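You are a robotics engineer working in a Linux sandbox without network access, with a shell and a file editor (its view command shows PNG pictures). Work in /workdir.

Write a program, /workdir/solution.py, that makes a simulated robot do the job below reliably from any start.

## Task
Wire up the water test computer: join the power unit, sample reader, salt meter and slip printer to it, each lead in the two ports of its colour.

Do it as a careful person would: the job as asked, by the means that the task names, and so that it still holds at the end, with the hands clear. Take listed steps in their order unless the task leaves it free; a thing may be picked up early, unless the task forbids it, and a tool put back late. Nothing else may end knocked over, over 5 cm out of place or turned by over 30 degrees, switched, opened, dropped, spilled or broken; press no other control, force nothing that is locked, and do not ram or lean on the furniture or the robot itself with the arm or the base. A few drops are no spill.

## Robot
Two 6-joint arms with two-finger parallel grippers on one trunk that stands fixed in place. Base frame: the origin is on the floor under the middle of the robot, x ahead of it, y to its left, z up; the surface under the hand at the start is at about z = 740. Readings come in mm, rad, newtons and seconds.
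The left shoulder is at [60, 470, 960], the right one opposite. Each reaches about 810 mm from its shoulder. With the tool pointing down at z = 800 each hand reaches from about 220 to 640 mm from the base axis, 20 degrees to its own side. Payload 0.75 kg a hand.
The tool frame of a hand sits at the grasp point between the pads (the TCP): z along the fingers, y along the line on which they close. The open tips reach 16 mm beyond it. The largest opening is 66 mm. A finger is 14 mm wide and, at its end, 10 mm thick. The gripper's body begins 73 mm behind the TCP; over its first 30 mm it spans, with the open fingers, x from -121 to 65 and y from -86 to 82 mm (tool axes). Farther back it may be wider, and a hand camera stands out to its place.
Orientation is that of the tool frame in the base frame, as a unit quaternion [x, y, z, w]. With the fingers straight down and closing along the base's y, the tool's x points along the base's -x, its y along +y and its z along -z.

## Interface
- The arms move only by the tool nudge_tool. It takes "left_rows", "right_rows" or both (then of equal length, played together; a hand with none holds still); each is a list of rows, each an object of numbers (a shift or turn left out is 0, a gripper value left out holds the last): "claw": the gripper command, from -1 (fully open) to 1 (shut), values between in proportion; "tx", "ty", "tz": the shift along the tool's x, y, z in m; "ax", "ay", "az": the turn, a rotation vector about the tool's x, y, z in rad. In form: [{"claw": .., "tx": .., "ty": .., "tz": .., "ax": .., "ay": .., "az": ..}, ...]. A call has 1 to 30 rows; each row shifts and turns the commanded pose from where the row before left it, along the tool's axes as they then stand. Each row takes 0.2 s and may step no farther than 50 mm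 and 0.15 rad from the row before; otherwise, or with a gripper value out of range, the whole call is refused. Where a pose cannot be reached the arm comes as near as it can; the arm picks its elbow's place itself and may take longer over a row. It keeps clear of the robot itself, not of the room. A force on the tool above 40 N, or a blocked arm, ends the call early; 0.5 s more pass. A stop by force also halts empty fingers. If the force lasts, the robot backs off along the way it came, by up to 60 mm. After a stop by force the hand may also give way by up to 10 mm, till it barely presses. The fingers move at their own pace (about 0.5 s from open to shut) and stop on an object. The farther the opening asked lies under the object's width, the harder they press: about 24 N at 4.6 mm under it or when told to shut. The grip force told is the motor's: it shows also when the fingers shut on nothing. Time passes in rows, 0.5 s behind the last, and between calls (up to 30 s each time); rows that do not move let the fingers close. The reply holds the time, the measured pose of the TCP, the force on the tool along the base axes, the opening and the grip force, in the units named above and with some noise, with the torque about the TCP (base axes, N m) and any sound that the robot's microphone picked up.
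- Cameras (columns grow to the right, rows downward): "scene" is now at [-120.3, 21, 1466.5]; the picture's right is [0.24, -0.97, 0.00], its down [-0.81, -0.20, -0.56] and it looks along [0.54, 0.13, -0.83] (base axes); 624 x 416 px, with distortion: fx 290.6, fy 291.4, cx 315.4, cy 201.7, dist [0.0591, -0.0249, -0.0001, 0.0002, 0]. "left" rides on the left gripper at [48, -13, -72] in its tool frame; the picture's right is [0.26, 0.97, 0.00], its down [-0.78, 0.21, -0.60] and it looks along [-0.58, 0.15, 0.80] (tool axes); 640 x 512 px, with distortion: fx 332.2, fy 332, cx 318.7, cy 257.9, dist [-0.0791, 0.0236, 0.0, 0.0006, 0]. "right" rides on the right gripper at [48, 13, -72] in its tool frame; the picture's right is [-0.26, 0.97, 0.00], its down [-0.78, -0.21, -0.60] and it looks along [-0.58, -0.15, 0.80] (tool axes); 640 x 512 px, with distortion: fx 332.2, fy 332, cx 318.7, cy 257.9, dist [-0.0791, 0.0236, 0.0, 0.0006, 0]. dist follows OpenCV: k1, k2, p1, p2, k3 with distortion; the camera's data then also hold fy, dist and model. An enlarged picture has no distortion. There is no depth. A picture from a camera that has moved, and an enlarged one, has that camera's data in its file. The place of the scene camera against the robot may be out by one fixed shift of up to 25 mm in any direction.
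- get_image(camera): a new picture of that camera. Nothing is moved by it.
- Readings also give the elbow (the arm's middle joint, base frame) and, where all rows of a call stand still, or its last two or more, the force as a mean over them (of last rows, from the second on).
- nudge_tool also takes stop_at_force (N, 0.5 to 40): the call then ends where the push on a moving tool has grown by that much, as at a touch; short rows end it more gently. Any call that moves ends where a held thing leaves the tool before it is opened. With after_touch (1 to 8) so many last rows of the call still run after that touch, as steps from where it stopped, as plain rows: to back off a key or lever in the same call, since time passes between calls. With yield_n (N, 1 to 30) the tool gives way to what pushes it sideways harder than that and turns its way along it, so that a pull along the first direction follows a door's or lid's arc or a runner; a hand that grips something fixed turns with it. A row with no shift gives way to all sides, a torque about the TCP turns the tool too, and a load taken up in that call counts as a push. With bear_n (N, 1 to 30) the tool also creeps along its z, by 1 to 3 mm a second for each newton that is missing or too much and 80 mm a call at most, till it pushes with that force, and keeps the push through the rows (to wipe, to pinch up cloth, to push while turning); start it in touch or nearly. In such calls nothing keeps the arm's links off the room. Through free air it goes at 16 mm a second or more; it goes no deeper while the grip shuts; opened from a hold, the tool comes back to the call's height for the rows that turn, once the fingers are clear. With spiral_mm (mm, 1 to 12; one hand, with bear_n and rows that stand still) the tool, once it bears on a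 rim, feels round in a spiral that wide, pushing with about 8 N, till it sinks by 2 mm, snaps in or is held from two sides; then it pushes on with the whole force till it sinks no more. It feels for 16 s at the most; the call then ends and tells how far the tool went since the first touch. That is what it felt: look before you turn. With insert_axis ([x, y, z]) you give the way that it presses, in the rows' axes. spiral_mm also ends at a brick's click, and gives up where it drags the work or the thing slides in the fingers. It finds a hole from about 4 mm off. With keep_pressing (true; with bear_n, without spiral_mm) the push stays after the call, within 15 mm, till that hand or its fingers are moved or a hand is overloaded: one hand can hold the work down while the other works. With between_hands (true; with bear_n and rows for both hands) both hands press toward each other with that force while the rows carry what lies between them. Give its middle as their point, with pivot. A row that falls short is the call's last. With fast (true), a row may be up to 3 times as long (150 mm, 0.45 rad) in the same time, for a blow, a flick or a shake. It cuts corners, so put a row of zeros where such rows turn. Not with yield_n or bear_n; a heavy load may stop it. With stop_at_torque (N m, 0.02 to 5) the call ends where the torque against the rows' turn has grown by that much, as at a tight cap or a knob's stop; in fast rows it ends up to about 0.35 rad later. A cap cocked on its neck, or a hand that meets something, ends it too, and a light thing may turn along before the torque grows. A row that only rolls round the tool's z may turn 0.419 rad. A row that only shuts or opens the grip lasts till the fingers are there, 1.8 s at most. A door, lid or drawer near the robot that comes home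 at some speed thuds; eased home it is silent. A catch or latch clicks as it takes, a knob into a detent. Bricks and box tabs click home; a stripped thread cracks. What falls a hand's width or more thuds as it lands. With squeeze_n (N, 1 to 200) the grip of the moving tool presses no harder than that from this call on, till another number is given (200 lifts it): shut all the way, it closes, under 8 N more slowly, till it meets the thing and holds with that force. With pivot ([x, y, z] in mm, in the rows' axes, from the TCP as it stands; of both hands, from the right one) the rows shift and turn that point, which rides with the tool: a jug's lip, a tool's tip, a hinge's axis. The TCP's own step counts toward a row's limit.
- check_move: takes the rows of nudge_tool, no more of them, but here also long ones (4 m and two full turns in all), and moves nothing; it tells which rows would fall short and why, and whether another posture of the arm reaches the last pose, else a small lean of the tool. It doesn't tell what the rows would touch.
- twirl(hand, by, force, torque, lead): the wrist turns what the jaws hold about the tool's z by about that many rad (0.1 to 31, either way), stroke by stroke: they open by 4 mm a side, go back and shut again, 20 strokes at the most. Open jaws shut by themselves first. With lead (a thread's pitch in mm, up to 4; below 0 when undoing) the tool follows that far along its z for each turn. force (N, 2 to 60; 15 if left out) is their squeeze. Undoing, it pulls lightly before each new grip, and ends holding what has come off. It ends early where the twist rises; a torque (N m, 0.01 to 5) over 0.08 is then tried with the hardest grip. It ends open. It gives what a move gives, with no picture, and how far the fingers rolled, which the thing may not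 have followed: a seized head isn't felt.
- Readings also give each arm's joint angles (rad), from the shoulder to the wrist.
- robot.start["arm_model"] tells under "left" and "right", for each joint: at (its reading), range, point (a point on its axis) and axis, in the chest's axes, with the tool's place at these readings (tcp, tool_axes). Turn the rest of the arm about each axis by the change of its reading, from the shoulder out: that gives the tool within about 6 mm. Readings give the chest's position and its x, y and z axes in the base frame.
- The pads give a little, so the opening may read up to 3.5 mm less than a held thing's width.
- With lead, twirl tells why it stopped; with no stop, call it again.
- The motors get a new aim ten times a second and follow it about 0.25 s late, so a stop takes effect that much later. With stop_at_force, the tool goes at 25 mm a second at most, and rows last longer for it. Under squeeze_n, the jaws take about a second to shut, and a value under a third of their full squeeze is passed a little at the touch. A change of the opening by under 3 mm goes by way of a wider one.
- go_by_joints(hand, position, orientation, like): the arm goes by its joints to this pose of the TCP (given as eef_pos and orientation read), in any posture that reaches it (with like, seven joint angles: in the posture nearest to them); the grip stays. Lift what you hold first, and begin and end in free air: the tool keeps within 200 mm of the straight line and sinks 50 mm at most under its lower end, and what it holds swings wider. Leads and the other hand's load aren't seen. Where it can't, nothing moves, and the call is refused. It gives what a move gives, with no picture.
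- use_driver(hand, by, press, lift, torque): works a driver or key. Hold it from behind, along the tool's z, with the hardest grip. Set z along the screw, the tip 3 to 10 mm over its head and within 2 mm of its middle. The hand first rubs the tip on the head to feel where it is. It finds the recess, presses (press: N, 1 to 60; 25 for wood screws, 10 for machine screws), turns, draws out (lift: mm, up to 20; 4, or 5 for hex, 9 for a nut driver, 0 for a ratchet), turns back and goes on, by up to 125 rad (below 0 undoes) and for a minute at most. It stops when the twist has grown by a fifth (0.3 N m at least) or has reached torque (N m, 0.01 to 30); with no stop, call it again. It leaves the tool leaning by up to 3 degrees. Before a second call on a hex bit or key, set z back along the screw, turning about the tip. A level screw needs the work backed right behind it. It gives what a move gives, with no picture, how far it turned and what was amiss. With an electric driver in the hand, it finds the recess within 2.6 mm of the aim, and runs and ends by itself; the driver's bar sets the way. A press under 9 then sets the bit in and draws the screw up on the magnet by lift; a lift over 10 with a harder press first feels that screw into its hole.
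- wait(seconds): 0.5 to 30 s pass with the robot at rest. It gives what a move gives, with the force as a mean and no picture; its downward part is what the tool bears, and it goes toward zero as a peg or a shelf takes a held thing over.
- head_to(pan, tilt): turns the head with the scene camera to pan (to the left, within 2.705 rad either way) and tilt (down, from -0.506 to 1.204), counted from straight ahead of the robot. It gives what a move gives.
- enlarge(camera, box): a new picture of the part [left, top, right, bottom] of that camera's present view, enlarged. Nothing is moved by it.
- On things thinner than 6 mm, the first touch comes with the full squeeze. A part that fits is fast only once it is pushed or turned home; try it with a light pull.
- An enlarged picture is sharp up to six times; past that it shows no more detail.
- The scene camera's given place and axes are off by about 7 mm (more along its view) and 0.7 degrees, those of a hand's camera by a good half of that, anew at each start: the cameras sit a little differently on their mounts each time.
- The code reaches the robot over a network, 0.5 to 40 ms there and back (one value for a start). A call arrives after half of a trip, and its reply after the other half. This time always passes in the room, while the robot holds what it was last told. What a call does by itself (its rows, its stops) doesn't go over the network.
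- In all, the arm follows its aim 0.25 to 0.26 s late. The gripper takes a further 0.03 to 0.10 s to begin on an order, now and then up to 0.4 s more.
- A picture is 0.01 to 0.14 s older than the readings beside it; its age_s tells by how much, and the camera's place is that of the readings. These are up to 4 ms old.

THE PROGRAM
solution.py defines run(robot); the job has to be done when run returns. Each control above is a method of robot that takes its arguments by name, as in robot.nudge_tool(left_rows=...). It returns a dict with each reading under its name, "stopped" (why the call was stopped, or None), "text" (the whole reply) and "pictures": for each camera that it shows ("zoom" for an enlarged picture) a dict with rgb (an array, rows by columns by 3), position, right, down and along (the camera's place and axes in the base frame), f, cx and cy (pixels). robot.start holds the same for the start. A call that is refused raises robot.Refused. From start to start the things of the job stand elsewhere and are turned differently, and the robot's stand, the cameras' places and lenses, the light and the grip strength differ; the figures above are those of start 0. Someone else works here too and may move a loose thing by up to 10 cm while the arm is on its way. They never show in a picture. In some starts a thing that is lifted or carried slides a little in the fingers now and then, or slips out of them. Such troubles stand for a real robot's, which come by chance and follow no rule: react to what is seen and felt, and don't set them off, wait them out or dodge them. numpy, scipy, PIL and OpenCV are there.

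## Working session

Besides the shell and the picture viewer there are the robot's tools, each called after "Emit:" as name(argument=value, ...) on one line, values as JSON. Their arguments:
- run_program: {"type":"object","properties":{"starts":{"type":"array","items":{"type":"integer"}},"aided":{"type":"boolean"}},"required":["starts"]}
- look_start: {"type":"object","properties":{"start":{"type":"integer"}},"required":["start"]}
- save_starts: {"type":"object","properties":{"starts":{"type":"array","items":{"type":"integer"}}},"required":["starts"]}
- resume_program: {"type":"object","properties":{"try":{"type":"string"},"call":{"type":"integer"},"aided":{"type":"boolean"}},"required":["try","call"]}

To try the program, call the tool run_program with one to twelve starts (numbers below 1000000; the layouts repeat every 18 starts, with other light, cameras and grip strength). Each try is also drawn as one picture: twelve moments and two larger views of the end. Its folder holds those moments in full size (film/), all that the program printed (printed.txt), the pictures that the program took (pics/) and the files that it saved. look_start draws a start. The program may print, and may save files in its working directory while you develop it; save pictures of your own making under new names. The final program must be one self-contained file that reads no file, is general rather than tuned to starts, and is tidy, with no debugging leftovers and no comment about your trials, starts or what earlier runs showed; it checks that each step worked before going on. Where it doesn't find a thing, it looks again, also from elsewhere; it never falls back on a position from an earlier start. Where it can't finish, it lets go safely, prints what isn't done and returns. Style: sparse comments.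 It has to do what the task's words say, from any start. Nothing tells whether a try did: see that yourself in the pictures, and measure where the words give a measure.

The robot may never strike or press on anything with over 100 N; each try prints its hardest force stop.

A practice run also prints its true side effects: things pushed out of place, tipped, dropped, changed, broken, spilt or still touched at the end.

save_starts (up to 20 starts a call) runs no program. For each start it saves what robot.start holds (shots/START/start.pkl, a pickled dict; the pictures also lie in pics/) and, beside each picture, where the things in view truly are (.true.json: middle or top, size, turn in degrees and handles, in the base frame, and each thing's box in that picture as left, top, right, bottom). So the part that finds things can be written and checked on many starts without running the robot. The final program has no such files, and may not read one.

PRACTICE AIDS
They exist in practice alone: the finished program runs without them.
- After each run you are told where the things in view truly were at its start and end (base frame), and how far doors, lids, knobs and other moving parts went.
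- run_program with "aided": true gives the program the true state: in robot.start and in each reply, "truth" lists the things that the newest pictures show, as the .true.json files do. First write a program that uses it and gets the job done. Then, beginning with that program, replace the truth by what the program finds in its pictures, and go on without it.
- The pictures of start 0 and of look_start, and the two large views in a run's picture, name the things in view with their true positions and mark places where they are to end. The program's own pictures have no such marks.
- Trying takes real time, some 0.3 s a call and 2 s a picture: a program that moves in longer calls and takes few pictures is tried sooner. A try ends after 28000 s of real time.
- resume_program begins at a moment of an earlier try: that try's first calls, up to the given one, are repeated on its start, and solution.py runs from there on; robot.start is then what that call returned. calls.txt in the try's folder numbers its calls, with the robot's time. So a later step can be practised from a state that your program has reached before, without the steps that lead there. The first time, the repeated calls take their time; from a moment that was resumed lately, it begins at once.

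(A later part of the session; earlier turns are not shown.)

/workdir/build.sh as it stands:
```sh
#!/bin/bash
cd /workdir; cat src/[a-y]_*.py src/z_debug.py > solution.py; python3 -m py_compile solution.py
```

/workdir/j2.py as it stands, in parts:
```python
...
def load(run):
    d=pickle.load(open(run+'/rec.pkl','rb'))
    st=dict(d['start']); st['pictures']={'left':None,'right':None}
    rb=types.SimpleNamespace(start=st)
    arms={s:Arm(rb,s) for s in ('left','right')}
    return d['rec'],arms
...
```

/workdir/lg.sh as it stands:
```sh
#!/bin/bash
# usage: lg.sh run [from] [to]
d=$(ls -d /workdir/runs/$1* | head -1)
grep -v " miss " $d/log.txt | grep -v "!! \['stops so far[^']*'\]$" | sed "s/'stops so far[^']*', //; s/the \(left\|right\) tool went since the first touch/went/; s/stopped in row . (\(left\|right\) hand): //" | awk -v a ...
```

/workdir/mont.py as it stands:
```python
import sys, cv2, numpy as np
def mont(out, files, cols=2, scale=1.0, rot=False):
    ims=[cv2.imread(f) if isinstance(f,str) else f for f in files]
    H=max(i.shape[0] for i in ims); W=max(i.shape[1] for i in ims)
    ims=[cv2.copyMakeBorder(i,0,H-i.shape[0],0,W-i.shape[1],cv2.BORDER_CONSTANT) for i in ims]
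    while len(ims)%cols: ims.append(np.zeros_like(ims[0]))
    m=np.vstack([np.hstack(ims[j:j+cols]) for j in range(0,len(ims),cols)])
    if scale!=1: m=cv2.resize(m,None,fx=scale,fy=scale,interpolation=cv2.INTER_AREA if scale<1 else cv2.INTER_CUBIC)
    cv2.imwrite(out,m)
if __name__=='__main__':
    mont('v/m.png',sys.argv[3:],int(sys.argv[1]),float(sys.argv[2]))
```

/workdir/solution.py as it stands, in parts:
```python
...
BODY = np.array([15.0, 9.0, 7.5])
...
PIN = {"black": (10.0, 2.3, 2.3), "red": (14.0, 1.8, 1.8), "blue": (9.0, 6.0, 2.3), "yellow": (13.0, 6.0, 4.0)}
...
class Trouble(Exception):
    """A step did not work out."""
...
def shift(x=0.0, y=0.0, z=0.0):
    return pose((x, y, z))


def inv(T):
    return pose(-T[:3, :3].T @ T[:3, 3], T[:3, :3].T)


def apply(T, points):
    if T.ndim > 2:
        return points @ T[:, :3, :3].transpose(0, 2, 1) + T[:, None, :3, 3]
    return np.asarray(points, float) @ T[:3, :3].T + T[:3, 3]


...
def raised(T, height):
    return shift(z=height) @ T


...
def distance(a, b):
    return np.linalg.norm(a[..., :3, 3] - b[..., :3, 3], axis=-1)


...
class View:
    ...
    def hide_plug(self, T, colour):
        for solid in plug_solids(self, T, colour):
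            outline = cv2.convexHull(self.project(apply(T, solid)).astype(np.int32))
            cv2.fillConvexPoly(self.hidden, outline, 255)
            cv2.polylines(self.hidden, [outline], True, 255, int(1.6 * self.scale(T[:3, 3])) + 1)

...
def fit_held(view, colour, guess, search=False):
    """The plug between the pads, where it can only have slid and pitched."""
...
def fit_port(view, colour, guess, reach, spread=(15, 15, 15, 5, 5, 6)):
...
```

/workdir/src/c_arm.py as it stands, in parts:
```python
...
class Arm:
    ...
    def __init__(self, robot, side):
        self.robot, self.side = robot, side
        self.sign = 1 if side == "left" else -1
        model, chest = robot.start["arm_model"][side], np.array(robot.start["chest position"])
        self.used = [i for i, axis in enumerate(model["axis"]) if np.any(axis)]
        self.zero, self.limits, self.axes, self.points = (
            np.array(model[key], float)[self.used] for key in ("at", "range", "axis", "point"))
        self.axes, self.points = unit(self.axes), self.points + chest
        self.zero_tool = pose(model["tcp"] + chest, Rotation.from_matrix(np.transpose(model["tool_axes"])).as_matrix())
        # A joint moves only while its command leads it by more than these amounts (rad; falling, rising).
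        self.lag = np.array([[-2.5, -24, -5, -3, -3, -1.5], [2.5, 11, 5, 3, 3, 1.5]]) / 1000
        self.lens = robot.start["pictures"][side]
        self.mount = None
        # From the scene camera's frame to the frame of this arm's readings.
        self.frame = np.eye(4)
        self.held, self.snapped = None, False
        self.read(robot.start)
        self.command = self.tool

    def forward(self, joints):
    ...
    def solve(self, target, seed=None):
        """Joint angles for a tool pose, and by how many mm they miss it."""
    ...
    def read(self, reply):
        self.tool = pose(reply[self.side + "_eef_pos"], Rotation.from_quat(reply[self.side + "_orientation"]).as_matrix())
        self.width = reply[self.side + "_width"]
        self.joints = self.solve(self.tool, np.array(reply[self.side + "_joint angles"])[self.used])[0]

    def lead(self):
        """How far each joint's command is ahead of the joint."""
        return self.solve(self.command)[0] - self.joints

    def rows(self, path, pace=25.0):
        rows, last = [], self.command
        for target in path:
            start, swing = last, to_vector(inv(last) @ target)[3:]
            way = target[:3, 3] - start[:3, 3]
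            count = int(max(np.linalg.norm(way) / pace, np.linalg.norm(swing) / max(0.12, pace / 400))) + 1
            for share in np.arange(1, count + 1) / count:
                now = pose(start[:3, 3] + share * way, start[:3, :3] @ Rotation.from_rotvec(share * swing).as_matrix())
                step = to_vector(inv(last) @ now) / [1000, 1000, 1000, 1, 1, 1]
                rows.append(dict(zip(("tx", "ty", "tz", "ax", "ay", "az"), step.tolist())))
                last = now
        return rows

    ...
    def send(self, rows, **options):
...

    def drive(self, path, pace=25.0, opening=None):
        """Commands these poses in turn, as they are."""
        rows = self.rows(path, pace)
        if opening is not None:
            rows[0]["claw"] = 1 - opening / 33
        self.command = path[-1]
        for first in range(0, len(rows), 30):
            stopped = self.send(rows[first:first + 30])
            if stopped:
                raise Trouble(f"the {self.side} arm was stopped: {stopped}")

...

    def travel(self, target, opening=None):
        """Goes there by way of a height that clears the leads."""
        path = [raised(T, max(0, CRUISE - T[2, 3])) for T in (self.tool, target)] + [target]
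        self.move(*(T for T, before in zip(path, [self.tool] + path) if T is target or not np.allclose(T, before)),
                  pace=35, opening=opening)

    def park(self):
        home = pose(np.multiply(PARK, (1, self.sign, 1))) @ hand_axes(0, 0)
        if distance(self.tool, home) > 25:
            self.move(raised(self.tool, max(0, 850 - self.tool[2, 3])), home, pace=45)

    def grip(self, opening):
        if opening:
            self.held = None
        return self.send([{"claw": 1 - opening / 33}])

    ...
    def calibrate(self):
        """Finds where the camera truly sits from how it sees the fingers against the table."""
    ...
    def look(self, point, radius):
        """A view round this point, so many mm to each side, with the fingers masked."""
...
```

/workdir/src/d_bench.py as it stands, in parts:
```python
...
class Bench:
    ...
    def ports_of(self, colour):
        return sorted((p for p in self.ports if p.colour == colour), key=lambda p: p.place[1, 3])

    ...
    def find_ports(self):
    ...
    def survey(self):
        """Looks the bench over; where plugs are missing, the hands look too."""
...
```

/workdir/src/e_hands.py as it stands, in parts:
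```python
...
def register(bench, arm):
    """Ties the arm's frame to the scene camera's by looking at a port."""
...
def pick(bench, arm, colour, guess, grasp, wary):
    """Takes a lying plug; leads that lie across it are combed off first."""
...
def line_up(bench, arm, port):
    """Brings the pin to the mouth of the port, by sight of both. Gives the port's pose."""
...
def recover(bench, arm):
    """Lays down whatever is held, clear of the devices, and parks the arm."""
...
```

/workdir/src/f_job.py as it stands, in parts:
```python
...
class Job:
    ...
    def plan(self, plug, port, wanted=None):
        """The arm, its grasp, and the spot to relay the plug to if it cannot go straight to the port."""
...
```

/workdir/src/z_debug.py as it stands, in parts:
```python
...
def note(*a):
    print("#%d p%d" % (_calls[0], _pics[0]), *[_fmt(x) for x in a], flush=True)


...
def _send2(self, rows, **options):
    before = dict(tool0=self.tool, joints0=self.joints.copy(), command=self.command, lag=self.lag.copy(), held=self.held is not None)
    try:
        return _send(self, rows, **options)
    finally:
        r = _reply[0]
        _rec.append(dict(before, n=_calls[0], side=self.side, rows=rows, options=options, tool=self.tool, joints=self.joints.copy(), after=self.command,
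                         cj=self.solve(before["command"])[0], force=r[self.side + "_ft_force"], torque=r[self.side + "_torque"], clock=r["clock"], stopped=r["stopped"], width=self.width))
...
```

```bash
cd /workdir && cat > j4.py <<'EOF'
import pickle, numpy as np,sys
np.set_printoptions(suppress=True, linewidth=220, formatter={'float':lambda v:'%5.1f'%v})
L=pickle.load(open(sys.argv[1]+'/exp.pkl','rb'))
p0=L[0]; print(p0['quat'], p0['q'].tolist(), p0['tool'][:3,3].tolist())
for i,l in enumerate(L):
    if i<21 or l['tag']=='wait':
        print('%-5s'%(l['tag'] if i<21 else L[i-1]['tag']), l['tool'][:3,3]-p0['tool'][:3,3], 'q',1000*(l['q']-p0['q']), 'lead',1000*(l['cj']-l['joints']) if i<21 else 1000*(l['cj']-p0['joints']-l['q']+p0['q']), np.array(l['F']))
EOF
python3 j4.py runs/014_start9
```

```text
[0.004, 0.976, 0.005, 0.22] [0.97, 0.546, 1.667, -0.55, 0.754, 1.333] [398.0, 102.9, 825.3]
start [  0.0   0.0   0.0] q [  0.0   0.0   0.0   0.0   0.0   0.0] lead [  3.9   6.6  -2.6  -8.6  -2.3  12.5] [ -6.6  12.0   2.1]
x12   [  9.9  -1.2   0.1] q [-15.0  18.0 -30.0   7.0   3.0 -26.0] lead [ -1.5   8.8  -7.3  -4.1   0.8   6.9] [ -8.1  11.8   1.4]
wait  [ 10.6  -1.8   0.1] q [-17.0  18.0 -33.0   7.0   3.0 -26.0] lead [ -1.1   6.2  -2.5  -5.2  -1.4   6.9] [ -8.2  12.2   1.8]
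wait  [ 10.8  -1.9   0.2] q [-17.0  18.0 -35.0   7.0   3.0 -26.0] lead [ -0.9   5.9  -1.4  -5.6  -1.9   7.7] [ -7.7  10.5   1.4]
wait  [ 11.0  -2.0   0.3] q [-17.0  18.0 -35.0   7.0   3.0 -26.0] lead [ -0.6   5.5  -0.4  -6.0  -2.4   8.4] [ -7.1  10.0   2.1]
wait  [ 11.1  -1.8   0.3] q [-17.0  19.0 -35.0   7.0   3.0 -26.0] lead [ -0.3   5.6  -0.6  -5.9  -2.7   6.6] [ -6.4   9.5   1.2]
x12   [ 21.2  -1.2  -0.6] q [-36.0  35.0 -65.0  19.0   7.0 -57.0] lead [ -2.1   8.2  -8.5  -5.6   1.0   4.9] [ -9.4  12.0   1.4]
wait  [ 22.0  -1.4  -0.6] q [-38.0  37.0 -67.0  21.0   7.0 -59.0] lead [ -1.5   5.3  -3.0  -6.7  -3.4   5.6] [ -8.4  12.0   0.8]
wait  [ 22.2  -1.5  -0.5] q [-38.0  37.0 -68.0  21.0   7.0 -59.0] lead [ -1.2   5.0  -2.0  -7.1  -3.9   6.4] [ -8.0  10.1   1.3]
wait  [ 22.4  -1.5  -0.4] q [-38.0  37.0 -68.0  21.0   7.0 -59.0] lead [ -1.5   5.4  -3.1  -3.5  -2.3   5.2] [ -7.6   8.4   1.5]
wait  [ 22.5  -1.6  -0.4] q [-38.0  39.0 -68.0  21.0   9.0 -59.0] lead [ -1.5   5.0  -2.4  -3.7  -2.6   5.5] [ -6.9   8.5   1.0]
x3    [ 25.0  -1.1  -0.2] q [-43.0  40.0 -75.0  25.0   9.0 -68.0] lead [ -1.1   7.0  -4.7  -6.3  -2.7   7.6] [-10.1  11.4   0.9]
wait  [ 25.3  -1.2  -0.1] q [-43.0  42.0 -77.0  25.0   9.0 -68.0] lead [ -0.8   7.6  -6.1  -4.1   0.5   5.6] [ -7.6  12.0   1.1]
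wait  [ 25.5  -1.3   0.0] q [-43.0  42.0 -77.0  25.0   9.0 -68.0] lead [ -0.6   7.3  -5.0  -4.5  -0.0   6.3] [ -7.1  10.0   2.1]
wait  [ 25.8  -1.4   0.0] q [-43.0  42.0 -79.0  25.0  10.0 -69.0] lead [ -0.3   6.4  -3.3  -4.8  -1.0   5.1] [ -7.4   8.6   1.3]
wait  [ 25.9  -1.4   0.0] q [-43.0  42.0 -79.0  25.0  10.0 -69.0] lead [ -0.1   6.2  -3.0  -4.9  -1.1   5.4] [ -6.6   8.5   1.6]
x3    [ 27.9  -1.5   0.5] q [-47.0  46.0 -84.0  28.0  12.0 -76.0] lead [ -1.6   7.6  -2.9  -8.1  -5.2   9.3] [ -9.3  11.7   1.3]
wait  [ 28.1  -1.6   0.6] q [-47.0  46.0 -86.0  28.0  12.0 -76.0] lead [ -2.3   7.4  -2.9  -4.4  -5.0   4.0] [ -9.2  10.8   1.6]
wait  [ 28.3  -1.7   0.7] q [-48.0  46.0 -86.0  28.0  12.0 -76.0] lead [ -1.5   7.9  -3.4  -5.3  -2.8   4.9] [ -7.6  10.7   1.5]
wait  [ 28.1  -1.6   0.6] q [-48.0  46.0 -87.0  28.0  12.0 -76.0] lead [ -1.7   8.2  -4.4  -4.9  -2.3   4.2] [ -6.9   9.1   1.8]
wait  [ 28.3  -1.6   0.6] q [-48.0  46.0 -87.0  28.0  12.0 -76.0] lead [ -1.4   7.9  -3.8  -5.1  -2.4   4.7] [ -6.7   8.0   0.9]
x.5   [ 28.8  -1.5  -0.3] q [-48.0  49.0 -89.0  28.0  14.0 -76.0] lead [ -2.4   5.3  -3.2  -5.5  -3.3   2.1] [ -8.6  10.9   2.0]
x.5   [ 29.8  -1.2   0.1] q [-50.0  49.0 -91.0  28.0  14.0 -80.0] lead [ -1.2   6.1  -2.8  -5.0  -3.0   4.7] [ -9.4  11.9   1.3]
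x.5   [ 30.1  -1.4   0.3] q [-52.0  49.0 -93.0  30.0  14.0 -82.0] lead [ -0.1   6.9  -2.3  -6.5  -2.7   5.3] [ -9.5  10.4   1.3]
x.5   [ 31.6  -1.9   0.5] q [-54.0  51.0 -98.0  32.0  14.0 -87.0] lead [  1.1   5.8   1.1  -7.9  -2.4   8.9] [ -9.2  11.7   2.1]
x-2   [ 31.6  -1.9   0.4] q [-54.0  51.0 -98.0  32.0  16.0 -85.0] lead [  4.5   2.5   7.4 -10.1  -5.5  12.6] [ -3.1   4.3   1.9]
x-2   [ 30.9  -2.0  -0.1] q [-52.0  51.0 -96.0  30.0  16.0 -78.0] lead [  5.9  -0.8  11.6 -10.2  -6.6  11.2] [  3.6  -3.5   2.3]
x-2   [ 28.8  -2.1  -1.2] q [-48.0  53.0 -93.0  30.0  16.0 -75.0] lead [  5.4  -6.1  14.7 -12.3  -7.7  13.9] [  4.8  -4.0   0.8]
x-2   [ 25.0  -0.8  -4.1] q [-43.0  53.0 -82.0  26.0  14.0 -68.0] lead [  3.8  -9.4   9.9 -10.5  -6.7  12.5] [  5.2  -6.2   0.7]
x-2   [ 23.0  -0.7  -5.4] q [-40.0  51.0 -77.0  25.0  14.0 -62.0] lead [  4.3 -10.6  10.9 -11.6  -7.7  12.2] [  5.5  -6.8   0.0]
x-2   [ 20.4   0.1  -7.1] q [-36.0  51.0 -70.0  23.0  14.0 -55.0] lead [  3.8 -13.8   9.9 -11.6  -8.6  10.9] [  6.3  -8.8  -1.3]
x-2   [ 18.2   0.5  -8.3] q [-33.0  51.0 -63.0  19.0  14.0 -48.0] lead [  4.4 -16.9   8.9  -9.7  -9.5   9.5] [  7.4  -9.7  -1.3]
x-2   [ 15.7   1.1  -9.9] q [-29.0  51.0 -58.0  18.0  12.0 -43.0] lead [  3.9 -20.1   9.8 -10.7  -8.4  10.2] [  7.1  -9.5  -2.0]
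x+2   [ 15.7   1.2  -9.8] q [-29.0  49.0 -58.0  18.0  12.0 -43.0] lead [  0.4 -14.9   3.9  -8.7  -7.5   4.5] [  2.1  -4.6  -2.6]
x+2   [ 16.8   1.1  -9.0] q [-31.0  49.0 -58.0  16.0  12.0 -47.0] lead [ -1.2 -11.8  -2.1  -4.6  -6.6   2.9] [ -2.3   2.5  -2.7]
x+2   [ 18.8   1.1  -8.2] q [-33.0  49.0 -61.0  14.0  12.0 -47.0] lead [ -2.7  -8.6  -5.1  -0.6  -5.7  -2.8] [ -5.8   5.9  -1.6]
x+2   [ 21.0   1.0  -6.6] q [-36.0  49.0 -67.0  14.0  12.0 -52.0] lead [ -3.2  -5.4  -5.1   1.5  -4.7  -3.5] [ -4.8   6.8  -1.6]
x+2   [ 23.9  -0.2  -4.3] q [-40.0  49.0 -75.0  18.0  12.0 -59.0] lead [ -2.6  -2.1  -3.3  -0.3  -3.7  -2.1] [ -6.5   8.1  -1.8]
x+2   [ 25.8  -0.8  -2.9] q [-43.0  49.0 -80.0  19.0  12.0 -64.0] lead [ -3.1   1.2  -4.4   0.8  -2.6  -2.8] [ -7.5   9.8   0.5]
x+2   [ 27.9  -0.3  -1.9] q [-47.0  49.0 -86.0  21.0  12.0 -69.0] lead [ -2.5   4.5  -4.6   0.9  -1.5  -3.4] [ -6.9   9.2   0.8]
x+2   [ 30.3  -0.8  -0.3] q [-50.0  51.0 -91.0  23.0  14.0 -75.0] lead [ -2.9   5.8  -5.9   1.1  -2.4  -3.1] [ -8.6  11.1   0.8]
z+3   [ 30.1  -0.5  -0.2] q [-50.0  51.0 -93.0  26.0  17.0 -78.0] lead [ -2.9   0.1  -5.4   1.7   0.8  -5.3] [ -6.9   9.2   0.3]
z+3   [ 30.0  -0.3   0.4] q [-50.0  51.0 -96.0  30.0  26.0 -85.0] lead [ -2.9  -5.4  -4.0   1.4  -2.0  -3.4] [ -5.8   7.7  -1.2]
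z+3   [ 29.8   0.1   0.7] q [-50.0  51.0 -98.0  33.0  30.0 -89.0] lead [ -2.9 -11.0  -3.7   2.0   0.3  -4.5] [ -4.8   4.9  -3.1]
z+3   [ 29.6   0.3   1.3] q [-52.0  51.0 -101.0  37.0  38.0 -96.0] lead [ -0.9 -16.4  -2.5   1.6  -1.4  -2.5] [ -3.8   5.9  -3.2]
z+3   [ 29.3   1.0   1.6] q [-52.0  49.0 -103.0  40.0  42.0 -99.0] lead [ -0.9 -19.8  -2.4   2.1   1.0  -4.5] [ -2.0   3.7  -5.1]
z+3   [ 29.1   1.7   2.3] q [-52.0  49.0 -105.0  44.0  51.0 -106.0] lead [ -0.9 -25.2  -2.4   1.6  -1.6  -2.5] [ -0.9   2.9  -5.7]
z+3   [ 28.8   2.1   3.2] q [-52.0  49.0 -108.0  49.0  59.0 -111.0] lead [ -0.9 -30.5  -1.5   0.0  -3.1  -2.5] [ -1.7   2.3  -7.3]
z+3   [ 28.8   2.1   5.4] q [-52.0  44.0 -110.0  51.0  63.0 -115.0] lead [ -0.9 -30.7  -1.7   1.4  -0.6  -3.4] [  0.9  -0.4  -7.0]
z+3   [ 28.7   2.3   7.5] q [-52.0  40.0 -112.0  54.0  70.0 -118.0] lead [ -0.9 -31.9  -2.0   1.8  -1.1  -5.3] [  0.0   0.3  -7.1]
z+3   [ 28.7   2.2  10.4] q [-52.0  35.0 -114.0  58.0  75.0 -123.0] lead [ -0.9 -32.0  -2.4   1.1   0.5  -5.1] [  0.4   0.3  -8.0]
z-3   [ 28.9   2.0  11.2] q [-52.0  33.0 -114.0  58.0  75.0 -123.0] lead [ -0.9 -24.9   0.0  -2.2  -6.1  -0.3] [  0.5  -0.9  -4.6]
z-3   [ 29.1   1.2  11.8] q [-52.0  33.0 -114.0  56.0  73.0 -120.0] lead [ -0.9 -19.7   2.3  -3.6 -10.6   1.6] [  1.0  -3.0  -2.0]
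z-3   [ 30.2   0.2  12.5] q [-52.0  33.0 -115.0  53.0  66.0 -115.0] lead [ -0.9 -14.5   5.5  -4.0 -10.1   1.5] [  1.2  -2.6  -0.5]
z-3   [ 31.0  -0.9  12.9] q [-52.0  33.0 -114.0  49.0  59.0 -110.0] lead [ -0.9  -9.2   6.6  -3.4  -9.6   1.5] [  2.9  -3.8   0.6]
z-3   [ 31.9  -1.5  12.8] q [-52.0  33.0 -114.0  46.0  52.0 -104.0] lead [ -0.9  -3.8   8.6  -3.9  -9.0   0.5] [  2.6  -4.9   2.4]
z-3   [ 32.3  -2.7  12.6] q [-52.0  33.0 -112.0  42.0  45.0 -101.0] lead [ -0.9   1.6   8.5  -3.4  -8.4   2.5] [  2.8  -3.4   4.3]
z-3   [ 32.6  -2.8  11.6] q [-52.0  35.0 -112.0  39.0  40.0 -96.0] lead [ -0.9   5.0  10.3  -4.0  -9.7   2.5] [  0.5  -0.1   4.1]
z-3   [ 33.0  -3.0   9.0] q [-52.0  40.0 -110.0  35.0  35.0 -90.0] lead [ -0.9   5.6  10.0  -3.6 -11.0   1.6] [  0.8  -2.9   5.0]
z-3   [ 33.2  -2.9   6.5] q [-52.0  46.0 -108.0  32.0  30.0 -87.0] lead [ -0.9   5.1   9.6  -4.2 -12.2   3.7] [  0.8  -2.0   4.2]
z-3   [ 33.3  -2.9   4.0] q [-52.0  51.0 -108.0  30.0  24.0 -82.0] lead [ -0.9   5.8  11.1  -5.9 -12.4   3.9] [  0.4  -1.8   4.2]
y+2   [ 32.3  -2.2   1.8] q [-52.0  51.0 -101.0  26.0  17.0 -80.0] lead [ -3.6   1.4  12.3  -3.5  -9.8   2.0] [  1.6  -2.9   5.0]
y+2   [ 32.0   0.8  -0.8] q [-55.0  51.0 -93.0  26.0  12.0 -80.0] lead [ -3.2  -2.9  12.4  -5.1  -9.2   2.1] [  3.4  -5.8   3.1]
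y+2   [ 31.4   3.2  -3.0] q [-59.0  51.0 -84.0  25.0   9.0 -80.0] lead [ -1.8  -7.2  11.5  -5.7 -10.6   2.2] [  4.5  -6.4   1.1]
y+2   [ 31.3   5.2  -4.8] q [-61.0  51.0 -77.0  23.0   5.0 -80.0] lead [ -2.5 -11.4  12.6  -5.3 -10.9   2.2] [  3.8  -8.0   0.9]
y+2   [ 30.2   7.5  -6.9] q [-62.0  51.0 -68.0  21.0   2.0 -80.0] lead [ -4.2 -15.7  11.5  -4.8 -12.2   2.3] [  5.9  -9.8  -0.1]
y+2   [ 30.2   9.9  -8.7] q [-64.0  51.0 -61.0  19.0  -2.0 -80.0] lead [ -4.9 -19.9  12.4  -4.4 -12.5   2.3] [  6.7  -9.5  -2.3]
y-2   [ 30.2   9.9  -8.5] q [-64.0  49.0 -61.0  19.0  -2.0 -80.0] lead [ -2.2 -13.7   4.5  -2.8  -8.2   2.3] [ -0.2   0.1  -2.7]
y-2   [ 30.5   9.6  -8.1] q [-64.0  49.0 -63.0  19.0  -2.0 -80.0] lead [  0.5  -9.4  -1.4  -1.3  -3.9   2.2] [ -2.6   4.0  -2.3]
y-2   [ 31.6   7.1  -5.8] q [-62.0  49.0 -72.0  19.0   2.0 -80.0] lead [  1.2  -5.2  -0.5   0.3  -3.6   2.2] [ -6.5   8.5   0.2]
y-2   [ 31.7   4.9  -3.6] q [-61.0  49.0 -77.0  21.0   5.0 -80.0] lead [  2.8  -0.9  -3.6  -0.1  -2.2   2.1] [ -5.3   8.3   0.0]
y-2   [ 32.5   2.7  -1.6] q [-59.0  51.0 -87.0  23.0   9.0 -80.0] lead [  3.4   1.4  -1.7  -0.5  -1.8   2.0] [ -7.6  11.5   0.0]
y-2   [ 32.2   0.4  -0.1] q [-55.0  51.0 -93.0  25.0  14.0 -80.0] lead [  2.1   5.8  -3.9  -1.0  -2.4   1.9] [ -7.7  10.9   1.4]
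wait  [ 32.8  -1.0   0.2] q [-54.0  53.0 -98.0  25.0  16.0 -80.0] lead [  1.1   3.8   1.1  -0.9  -4.4   1.9] [ -3.8   5.0   0.6]
```

```bash
cd /workdir && python3 mont.py 4 0.5 runs/013_start9/dbg/{084,085,090,092,129,156,173,198,200,202,214,209}.jpg; W=170 ./lg.sh 013_start9 236 303 | grep -v "plug2\| held\|near" | cut -c1-170 | head -30
```

```text
#252 p69 loose black ((0.70, <440 -453 747 y-12>), (0.64, <343 -453 747 y171>), (0.60, <539 464 747 y-72>))
#252 p69 loose blue ((0.84, <447 341 747 y42>))
#252 p69 loose red ((0.82, <438 -152 747 y-42>))
#252 p69 loose yellow ((0.97, <475 -96 747 y0>))
#253 p69 plan the black port of the computer <440 -453 747 y-12> right tilt 26.00 cost 44.39 spot <352 138 747 y53>
Trouble: no black plug lies where it was seen.
#271 p75 loose black ((0.64, <341 -454 747 y174>), (0.64, <379 -451 747 y-171>), (0.58, <540 464 747 y-72>))
#271 p75 loose blue ((0.84, <447 341 747 y42>))
#271 p75 loose red ((0.82, <438 -152 747 y-42>))
#271 p75 loose yellow ((0.97, <475 -96 747 y0>))
#272 p75 check right hand would fall short: row 6, 7 (row 6: joint 2 at its end (1 is at the shoulder); short by 40.0 mm and 0.105 rad; no clear 
#273 p75 check right hand would fall short: row 6, 7 (row 6: joint 2 at its end (1 is at the shoulder); short by 32.0 mm and 0.087 rad; no clear 
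#274 p75 check right hand would fall short: row 8, 9 (row 8: joint 2 at its end (1 is at the shoulder); short by 75.0 mm and 0.332 rad; no clear 
Trouble: no arm reaches the black plug.
#287 p79 loose black ((0.64, <360 -454 747 y174>), (0.64, <315 -453 747 y-9>), (0.59, <514 -46 747 y-152>))
#287 p79 loose blue ((0.84, <447 341 747 y42>))
#287 p79 loose red ((0.82, <438 -152 747 y-42>))
#287 p79 loose yellow ((0.97, <475 -96 747 y0>))
#288 p79 check right hand would fall short: row 6, 7 (row 6: joint 2 at its end (1 is at the shoulder); short by 40.0 mm and 0.105 rad; no clear 
#289 p79 check right hand would fall short: row 6, 7 (row 6: joint 2 at its end (1 is at the shoulder); short by 32.0 mm and 0.087 rad; no clear 
#290 p79 check right hand would fall short: row 8, 9 (row 8: joint 2 at its end (1 is at the shoulder); short by 76.0 mm and 0.349 rad; no clear 
Trouble: no arm reaches the black plug.
#303 p83 loose black ((0.64, <342 -452 747 y-171>), (0.64, <381 -453 747 y9>), (0.58, <520 -47 747 y-152>))
#303 p83 loose blue ((0.84, <447 341 747 y42>))
#303 p83 loose red ((0.82, <438 -152 747 y-42>))
#303 p83 loose yellow ((0.97, <475 -96 747 y0>))
```

View /workdir/v/m.png

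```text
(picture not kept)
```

```bash
cd /workdir && W=190 ./lg.sh 013_start7 | grep "push\|Trouble\|plan\|!!\|COMB\|grip\|cross\|check\|MOVED\|CAME" | sed 's/the force on the tool passed its limit at/LIMIT/; s/(the readings are from after the stop)//; s/(read.*both,//; s/it sank and bears.*//' | cut -c1-130
```

```text
#44 p8 crossings ()
#45 p8 plan the blue port of the sample reader <353 299 747 y6> left tilt 20.00 cost 0.35 spot None
#52 p10 grip 16.90
#64 p16 !! ['went: [11.2, -0.1, 2.0]', 'heard: snap', '
#64 p16 push 12 -2.35 True 
#82 p20 plan the black port of the computer <277 8 747 y-9> left tilt 20.00 cost 0.04 spot None
#89 p22 grip 16.70
#102 p29 !! ['went: [5.2, 0.0, 0.1]', 'heard: snap', '
#102 p29 push 12 -1.28 True 
#120 p33 plan the red port of the salt meter <226 -370 747 y-6> right tilt -15.00 cost 11.91 spot <298 -402 747 y-72>
#127 p35 grip 17.10
#137 p35 plan the red port of the salt meter <286 -381 747 y-27> right tilt 14.00 cost 5.41 spot None
#145 p37 grip 17.00
#158 p43 !! ['went: [8.5, 3.9, 3.7]', '
#159 p44 push 12 2.94 False  [6.2 2.2 3.7 1.0 0.8 0.1], 0.89, 0.00)
#160 p44 !! ['went: [5.5, -2.0, -0.9]', 'LIMIT 40 N ']
#161 p45 push 18 -2.56 False  [14.8 1.9 3.7 0.3 3.7 -0.3], 0.81, 0.00)
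#162 p45 !! ['went: [2.3, 4.0, 0.6]']
#163 p46 push 24 -5.56 False  [23.6 9.4 6.1 -1.0 7.0 -0.7], 0.82, 0.00)
#178 p52 !! ['went: [0.9, 0.0, -1.8]']
#179 p53 push 12 12.94 False  [0.6 -0.8 1.7 0.4 -0.5 0.9], 0.75, 1.00)
#193 p59 !! ['went: [1.1, -0.9, 5.3]']
#194 p60 push 12 10.54 False  [2.2 2.0 8.1 -1.3 1.6 1.4], 0.79, 0.00)
#195 p60 !! ['went: [0.3, -1.0, 0.1]']
#196 p61 push 18 10.27 False  [2.3 1.4 8.3 -1.3 1.5 1.9], 0.70, 0.00)
#197 p61 !! ['went: [0.4, -0.8, 4.4]']
#198 p62 push 24 10.09 False  [2.3 -0.4 11.1 -2.3 2.3 0.7], 0.78, 0.00)
Trouble: the plug did not snap into the red port of the salt meter.
#208 p62 PORT MOVED the red port of the salt meter <423 -227 780 y0>
Trouble: no arm reaches the red plug.
Trouble: no arm reaches the red plug.
#215 p62 plan the red port of the computer <257 -175 747 y9> right tilt 0.00 cost 8.08 spot <298 -42 747 y0>
#224 p64 grip 17.10
#234 p64 plan the red port of the computer <298 -45 747 y0> left tilt 20.00 cost 0.17 spot None
#241 p66 grip 17.00
#253 p72 !! ['went: [6.1, 0.0, 0.0]', 'heard: snap', '
#253 p72 push 12 -0.90 True 
#261 p72 plan the black port of the power unit <283 169 747 y-12> left tilt 14.00 cost 0.13 spot None
#269 p74 grip 17.00
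#282 p80 !! ['went: [21.8, -0.9, -1.2]', 'heard: snap', '
#282 p80 push 12 -13.25 True 
#290 p80 plan the yellow port of the computer <351 41 747 y-36> left tilt 14.00 cost 6.61 spot <352 -6 747 y0>
#294 p82 COMB -27.00 31.00
#299 p82 !! ['LIMIT 41 N ']
Trouble: the left arm was stopped: LIMIT 41 N ; the commanded pose is now the measured one.
#305 p82 plan the yellow port of the computer <356 49 747 y-33> left tilt 26.00 cost 6.97 spot <352 -6 747 y0>
#309 p84 COMB -27.00 31.00
#315 p84 grip 16.70
#325 p84 plan the yellow port of the computer <349 -7 747 y-45> right tilt 14.00 cost 1.00 spot None
#329 p86 COMB -27.00 31.00
#338 p86 grip 17.10
#352 p92 !! ['went: [11.4, -0.5, 1.0]', 'heard: snap', '
#352 p92 push 12 -2.34 True 
#360 p92 plan the blue port of the computer <367 142 747 y6> left tilt 38.00 cost 1.81 spot None
#368 p94 grip 16.90
#380 p100 !! ['went: [0.3, 1.1, -10.7]']
#381 p101 push 12 7.31 False  [1.3 -11.7 2.5 -2.1 1.5 -2.1], 0.96, 0.00)
Trouble: the left arm fell short.
#395 p101 plan the blue port of the computer <362 -38 747 y-21> right tilt 26.00 cost 0.32 spot None
#399 p103 COMB -27.00 31.00
#407 p103 grip 16.90
#420 p109 !! ['went: [1.1, 0.5, 1.2]']
#421 p110 push 12 5.47 False  [2.0 1.9 -5.2 -1.3 2.1 0.5], 0.99, 0.99)
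#422 p110 !! ['went: [8.7, -1.1, 4.9]', 'heard: snap', 'LIMIT 40 N ']
#422 p110 push 18 -3.22 True 
#430 p110 plan the yellow port of the slip printer <259 -85 747 y-24> right tilt 0.00 cost 14.16 spot <316 -132 747 y0>
#437 p112 grip 17.00
#447 p112 plan the yellow port of the slip printer <310 -130 747 y-6> right tilt 14.00 cost 0.52 spot None
#454 p114 grip 16.60
#466 p120 !! ['went: [7.6, -2.1, 3.8]', '
#467 p121 push 12 4.97 False  [4.5 1.6 3.3 0.3 1.5 -0.8], 0.80, 0.00)
#468 p121 !! ['went: [1.8, -1.9, -0.7]', 'LIMIT 40 N ']
#469 p122 push 18 3.11 False  [6.0 1.2 -0.7 -0.0 6.0 -1.9], 0.80, 0.00)
#470 p122 !! ['went: [2.2, -1.4, 0.3]']
#471 p123 push 24 1.12 False  [8.3 0.4 -4.3 -0.4 9.2 -0.4], 0.81, 0.00)
#486 p129 !! ['went: [12.6, 0.4, -4.2]', 'heard: snap', '
#486 p129 push 12 0.05 True 
#494 p129 plan the red port of the salt meter <339 -226 747 y-24> right tilt 20.00 cost 0.13 spot None
#498 p131 COMB -27.00 31.00
#503 p131 !! ['LIMIT 40 N ']
Trouble: the right arm was stopped: LIMIT 40 N ; the commanded pose is now the measured one.
#509 p131 plan the red port of the salt meter <339 -229 747 y-27> right tilt 32.00 cost 0.99 spot None
#513 p133 COMB -13.00 31.00
#519 p133 grip 16.60
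Trouble: the red port of the salt meter is not where it was seen.
#535 p136 plan the red port of the salt meter <360 -240 747 y-18> right tilt 32.00 cost 0.99 spot None
#539 p138 COMB 23.00 -21
#544 p138 grip 16.70
Trouble: the red port of the salt meter is not where it was seen.
#560 p141 plan the red port of the salt meter <361 -239 747 y-12> right tilt 26.00 cost 0.32 spot None
#564 p143 COMB -27.00 31.00
#570 p143 grip 16.70
#583 p149 !! ['went: [11.5, -0.5, 3.6]', '
#584 p150 push 12 0.09 False  [12.1 -0.4 -0.8 0.9 2.8 0.6], 0.80, 0.00)
#585 p150 !! ['went: [2.1, 0.3, -0.3]', 'heard: snap', '
#585 p150 push 18 -1.80 True 
```

```bash
cd /workdir && grep -n "CAME\|filled port\|MOVED" runs/013_start9/log.txt | head -5; ls runs/013_start9/dbg/s*.pkl | head -36 | xargs -n1 basename | tr '\n' ' '; cat > tiles.py <<'EOF'
import pickle, sys, cv2, numpy as np, glob
run=sys.argv[1]; ims=[]
for n in sys.argv[4:]:
    p=pickle.load(open('%s/dbg/s%03d.pkl'%(run,int(n)),'rb'))
    im=(255*(p['rgb'][...,::-1]/255)**0.75).astype(np.uint8); im=cv2.resize(im,None,fx=float(sys.argv[3]),fy=float(sys.argv[3]),interpolation=cv2.INTER_AREA)
    cv2.putText(im,n,(3,15),0,0.5,(0,255,255)); ims.append(im)
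c=int(sys.argv[2]); h,w=ims[0].shape[:2]; ims=[cv2.resize(i,(w,h)) for i in ims]
while len(ims)%c: ims.append(ims[0]*0)
cv2.imwrite('v/m.png',np.vstack([np.hstack(ims[i:i+c]) for i in range(0,len(ims),c)]))
EOF
```

```text
131:#205 p53 filled port scores the black port of the computer 1.18
132:#205 p53 CAME OUT the black port of the computer
s017.pkl s018.pkl s019.pkl s026.pkl s027.pkl s028.pkl s049.pkl s050.pkl s051.pkl s104.pkl s105.pkl s106.pkl s131.pkl s132.pkl s133.pkl s158.pkl s159.pkl s160.pkl s185.pkl s186.pkl s187.pkl s203.pkl s204.pkl s205.pkl s240.pkl s241.pkl s242.pkl s259.pkl s260.pkl s261.pkl s275.pkl s276.pkl s277.pkl s291.pkl s292.pkl s293.pkl 
```

```bash
cd /workdir && python3 tiles.py runs/013_start9 3 0.68 27 50 105 159 186 204 241 260 292; ./lg.sh 013_start9 188 204 | cut -c1-200
```

```text
#188 p51 plan the yellow port of the computer <462 169 747 y18> left tilt 14.00 cost 15.48 spot <406 84 747 y18>
#190 p52 plug yellow 0.98 0.96 [1.8 6.0 -0.1 0.8 -0.6 -4.3]
#192 p53 plug2 [-1.1 -1.0 -0.2 0.8 -0.7 -0.3] 0.98 clutter (0, 0, 0, 0, 0, 0, 0, 0, 0, 0, 10, 31, 39, 33)
#196 p53 grip 18.70
#197 p53 !! ['heard: pop']
```

View /workdir/v/m.png

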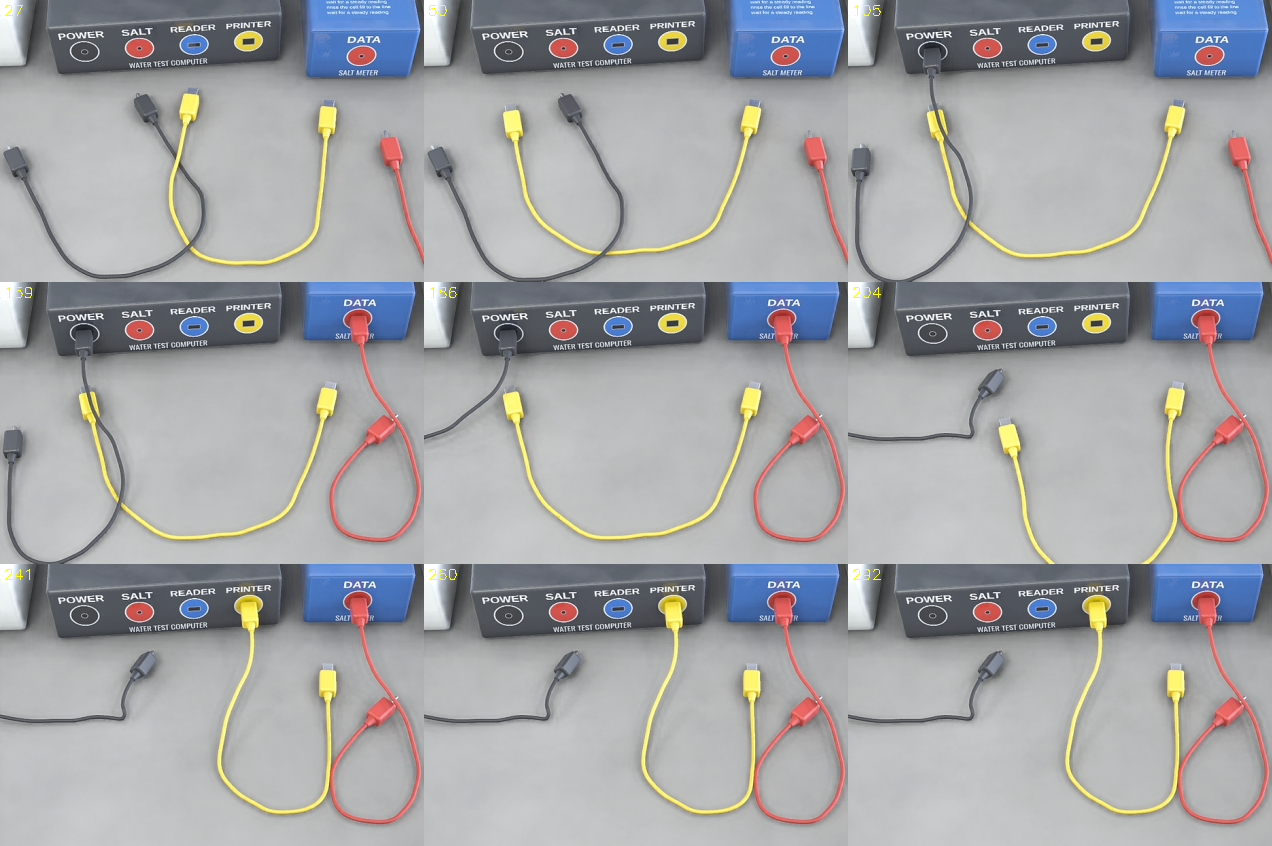

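```bash
cd /workdir && mkdir -p old && cp -r src old/src_v2 && python3 - <<'EOF'
s=open('src/c_arm.py').read()
s=s.replace('''        # A joint moves only while its command leads it by more than these amounts (rad; falling, rising).
        self.lag = np.array([[-2.5, -24, -5, -3, -3, -1.5], [2.5, 11, 5, 3, 3, 1.5]]) / 1000
''','')
a=s.index('    def lead(self):'); b=s.index('    def rows(self')
s=s[:a]+'''    def lead(self):
        """How far each joint's command is ahead of the joint."""
        return self.solve(self.command)[0] - self.joints

    def band(self, tool):
        """The leads (falling, rising) within which friction keeps each joint still."""
        reach = np.linalg.norm(tool[:2, 3] - self.points[1, :2])
        return np.array([[-3, -12 - 0.032 * reach, -8, -2.7, -5, -3], [3, 6, 6, 2.7, 5, 3]]) / 1000

'''+s[b:]
a=s.index('    def drive(self'); b=s.index('    def travel(self')
s=s[:a]+'''    def drive(self, path, pace=25.0, opening=None, rest=0):
        """Commands these poses in turn, as they are."""
        rows = self.rows(path, pace) + [{}] * rest
        if opening is not None:
            rows[0]["claw"] = 1 - opening / 33
        self.command = path[-1]
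        for first in range(0, len(rows), 30):
            stopped = self.send(rows[first:first + 30])
            if stopped:
                raise Trouble(f"the {self.side} arm was stopped: {stopped}")

    def move(self, *targets, pace=25.0, opening=None, rest=0, free=True):
        """Moves through these poses, commanding each joint beyond its goal by its friction band."""
        path, goal, lead = [], self.joints, self.lead()
        for target in targets:
            before, goal = goal, self.solve(target, goal)[0]
            band = self.band(target)
            lead = np.where(np.abs(goal - before) < 0.0008, np.clip(lead, *band), np.where(goal > before, band[1], band[0]))
            path.append(target @ inv(self.forward(goal)[0]) @ self.forward(goal + lead)[0])
        self.drive(path, pace, opening, rest)
        if distance(self.tool, targets[-1]) > 30:
            self.command = self.tool
            raise Trouble(f"the {self.side} arm fell short")
        if free:
            # The true command is never told; what the joints did shows where it must be.
            lead, way = self.lead(), self.joints - before
            moved = (np.abs(way) > 0.003) & (way * (goal - before) > 0)
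            likely = np.where(moved, np.where(way > 0, band[1], band[0]), np.clip(lead, *band))
            self.command = (self.command @ inv(self.forward(self.joints + lead)[0])
                            @ self.forward(self.joints + lead + 0.75 * (likely - lead))[0])

    def settle(self, target, tolerance, tries=3):
        """Moves to the pose and corrects till the miss along each base axis is within tolerance."""
        for _ in range(tries):
            self.move(target, rest=2)
            note("miss", self.tool[:3, 3] - target[:3, 3])
            if np.all(np.abs(self.tool[:3, 3] - target[:3, 3]) < tolerance):
                return

'''+s[b:]
s=s.replace('''        self.width = reply[self.side + "_width"]
''','''        self.width, self.force = reply[self.side + "_width"], np.array(reply[self.side + "_ft_force"])
''')
open('src/c_arm.py','w').write(s)
s=open('src/z_debug.py').read()
s=s.replace(" lag=self.lag.copy(),","")
open('src/z_debug.py','w').write(s)
EOF
cat > exp2.py <<'EOF'

def seen(arm, colour, place):
    view = arm.look(apply(place, [-17, 0, 0]), 35)
    plug = fit_held(view, colour, arm.tool @ arm.held)
    view.hide_plug(arm.tool @ arm.held, colour)
    fit = fit_port(view, colour, place, 5, (4, 4, 4, 2, 2, 2))
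    tip = shift(BODY[0] + PIN[colour][0])
    return fit.pose, (inv(fit.pose) @ arm.tool @ arm.held @ tip)[:3, 3], (inv(fit.pose) @ plug.pose @ tip)[:3, 3]


def trials(bench, arm, port, count):
    colour = port.colour
    place = line_up(bench, arm, port)
    rng = np.random.default_rng(1)
    tip = shift(BODY[0] + PIN[colour][0])
    at = lambda x, y=0, z=0: place @ shift(x, y, z) @ inv(tip) @ inv(arm.held)
    now = lambda: (inv(place) @ arm.tool @ arm.held @ tip)[:3, 3]
    for k in range(count):
        y, z = rng.uniform(-1.3, 1.3), rng.uniform(-1.3, 2)
        arm.move(at(-10, y, z), rest=1, free=False)
        arm.move(at(-2, y, z), pace=5, rest=2)
        miss = now() - [-2, y, z]
        place, s0, _ = seen(arm, colour, place); f0 = arm.force
        here = now()
        arm.move(at(4.5, *here[1:]), pace=1.5, rest=2, free=False)
        r1 = now(); _, s1, b1 = seen(arm, colour, place)
        note("T", colour, "miss", miss, "before", s0, "pressed read", r1, "seen", s1, "F", arm.force - f0)
        if r1[0] < 3.2:
            path = [at(4.5, dy, dz) for dy, dz in zip([1.3, -1.3] * 4, np.linspace(2.5, -2.5, 8))]
            arm.move(*[T for T in path for _ in range(2)], at(4.5), rest=2, free=False)
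            r1 = now(); _, s1, b1 = seen(arm, colour, place)
            note("T    wiggled read", r1, "seen", s1, "F", arm.force - f0)
        arm.move(at(-4, *now()[1:]), pace=3, free=False)
    arm.move(at(-10), rest=1, free=False)
    arm.move(at(-2, 0, 0.5), pace=5, rest=2)
    place, s0, _ = seen(arm, colour, place); f0 = arm.force
    arm.move(at(4.5, 0, 0.3), pace=1.5, rest=2, free=False)
    if now()[0] < 3.2:
        path = [at(4.5, dy, dz) for dy, dz in zip([1.3, -1.3] * 4, np.linspace(2.5, -2.5, 8))]
        arm.move(*[T for T in path for _ in range(2)], at(4.5), rest=2, free=False)
    arm.snapped = False
    for x in np.arange(6, PIN[colour][0] + 12, 1.5):
        arm.move(at(x, *now()[1:]), rest=2, free=False)
        note("T push", x, now(), arm.force - f0, arm.snapped)
        if arm.snapped: break
    note("T end", seen(arm, colour, place)[1:])
    port.filled = True
    arm.drive([arm.tool]); arm.grip(32); arm.move(raised(arm.tool, 40))


def work(self):
    bench = self.bench
    for arm in self.arms: arm.park()
    for arm in self.arms: arm.calibrate(); arm.park()
    bench.find_ports()
    for arm in self.arms: register(bench, arm); arm.park()
    for colour, k, p in (("red", 0, 0), ("blue", 0, 0)):
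        bench.survey()
        plug, port = bench.loose[colour][k], bench.ports_of(colour)[p]
        arm, grasp, spot = self.plan(plug, port)
        try:
            pick(bench, arm, colour, plug, grasp, 0)
            trials(bench, arm, port, 14)
        except Trouble as t:
            print(t); recover(bench, arm)
Job.work = work
EOF
cat src/[a-y]_*.py exp2.py src/z_debug.py > solution.py; python3 -m py_compile solution.py
```

```text
(no output)
```

Emit:
run_program(starts=[9])

```text
start 9: the program ran to its end; ended at 423 s after 311 calls; force stops 1, the hardest at 40 N; side effects: none; picture: runs/015_start9/film.png
truly, at the start (base frame, mm): blue lead middle [328.0, 405.0, 743.0]; blue plug middle [430.0, 505.0, 747.0], turned -78.0 degrees; blue plug middle [461.0, 354.0, 747.0], turned -78.0 degrees; black lead middle [356.0, 121.0, 744.0]; black plug middle [422.0, 249.0, 747.0], turned -60.0 degrees; black plug middle [498.0, 116.0, 747.0], turned -61.0 degrees; yellow lead middle [373.0, 4.0, 744.0]; yellow plug middle [502.0, 67.0, 748.0], turned -97.0 degrees; yellow plug middle [486.0, -86.0, 747.0], turned -96.0 degrees; red lead middle [334.0, -246.0, 743.0]; red plug middle [444.0, -152.0, 747.0], turned -82.0 degrees; red plug middle [466.0, -305.0, 747.0], turned -82.0 degrees; salt meter middle [626.0, -123.0, 780.0], turned -89.0 degrees; test computer middle [637.0, 102.0, 877.0], turned -84.0 degrees; sample reader middle [635.0, 341.0, 791.0], turned -87.0 degrees; slip printer middle [634.0, -275.0, 805.0], turned -88.0 degrees
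truly, at the end (base frame, mm): blue lead middle [369.0, 180.0, 745.0]; blue plug middle [427.0, 371.0, 747.0], turned -28.0 degrees; blue plug middle [492.0, 52.0, 748.0], turned -101.0 degrees; black lead middle [356.0, 122.0, 744.0]; black plug middle [422.0, 249.0, 747.0], turned -60.0 degrees; black plug middle [498.0, 116.0, 747.0], turned -61.0 degrees; yellow lead middle [372.0, 5.0, 743.0]; yellow plug middle [501.0, 73.0, 748.0], turned -94.0 degrees; yellow plug middle [486.0, -86.0, 747.0], turned -96.0 degrees; red lead middle [383.0, -124.0, 751.0]; red plug middle [447.0, -145.0, 747.0], turned -134.0 degrees; red plug middle [538.0, -125.0, 780.0], turned -88.0 degrees; reagent tablet box middle [400.0, 790.0, 748.0], turned 7.0 degrees; power unit middle [656.0, 491.0, 783.0], turned -90.0 degrees; sample reader middle [635.0, 341.0, 791.0], turned -87.0 degrees
the left arm was stopped: stopped in row 2 (left hand): the force on the tool passed its limit at 40 N (the readings are from after the stop); the commanded pose is now the measured one
Not done: no plug in the black port of the power unit, the black port of the computer, the blue port of the sample reader, the blue port of the computer, the red port of the computer, the yellow port of the slip printer, the yellow port of the computer.
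```

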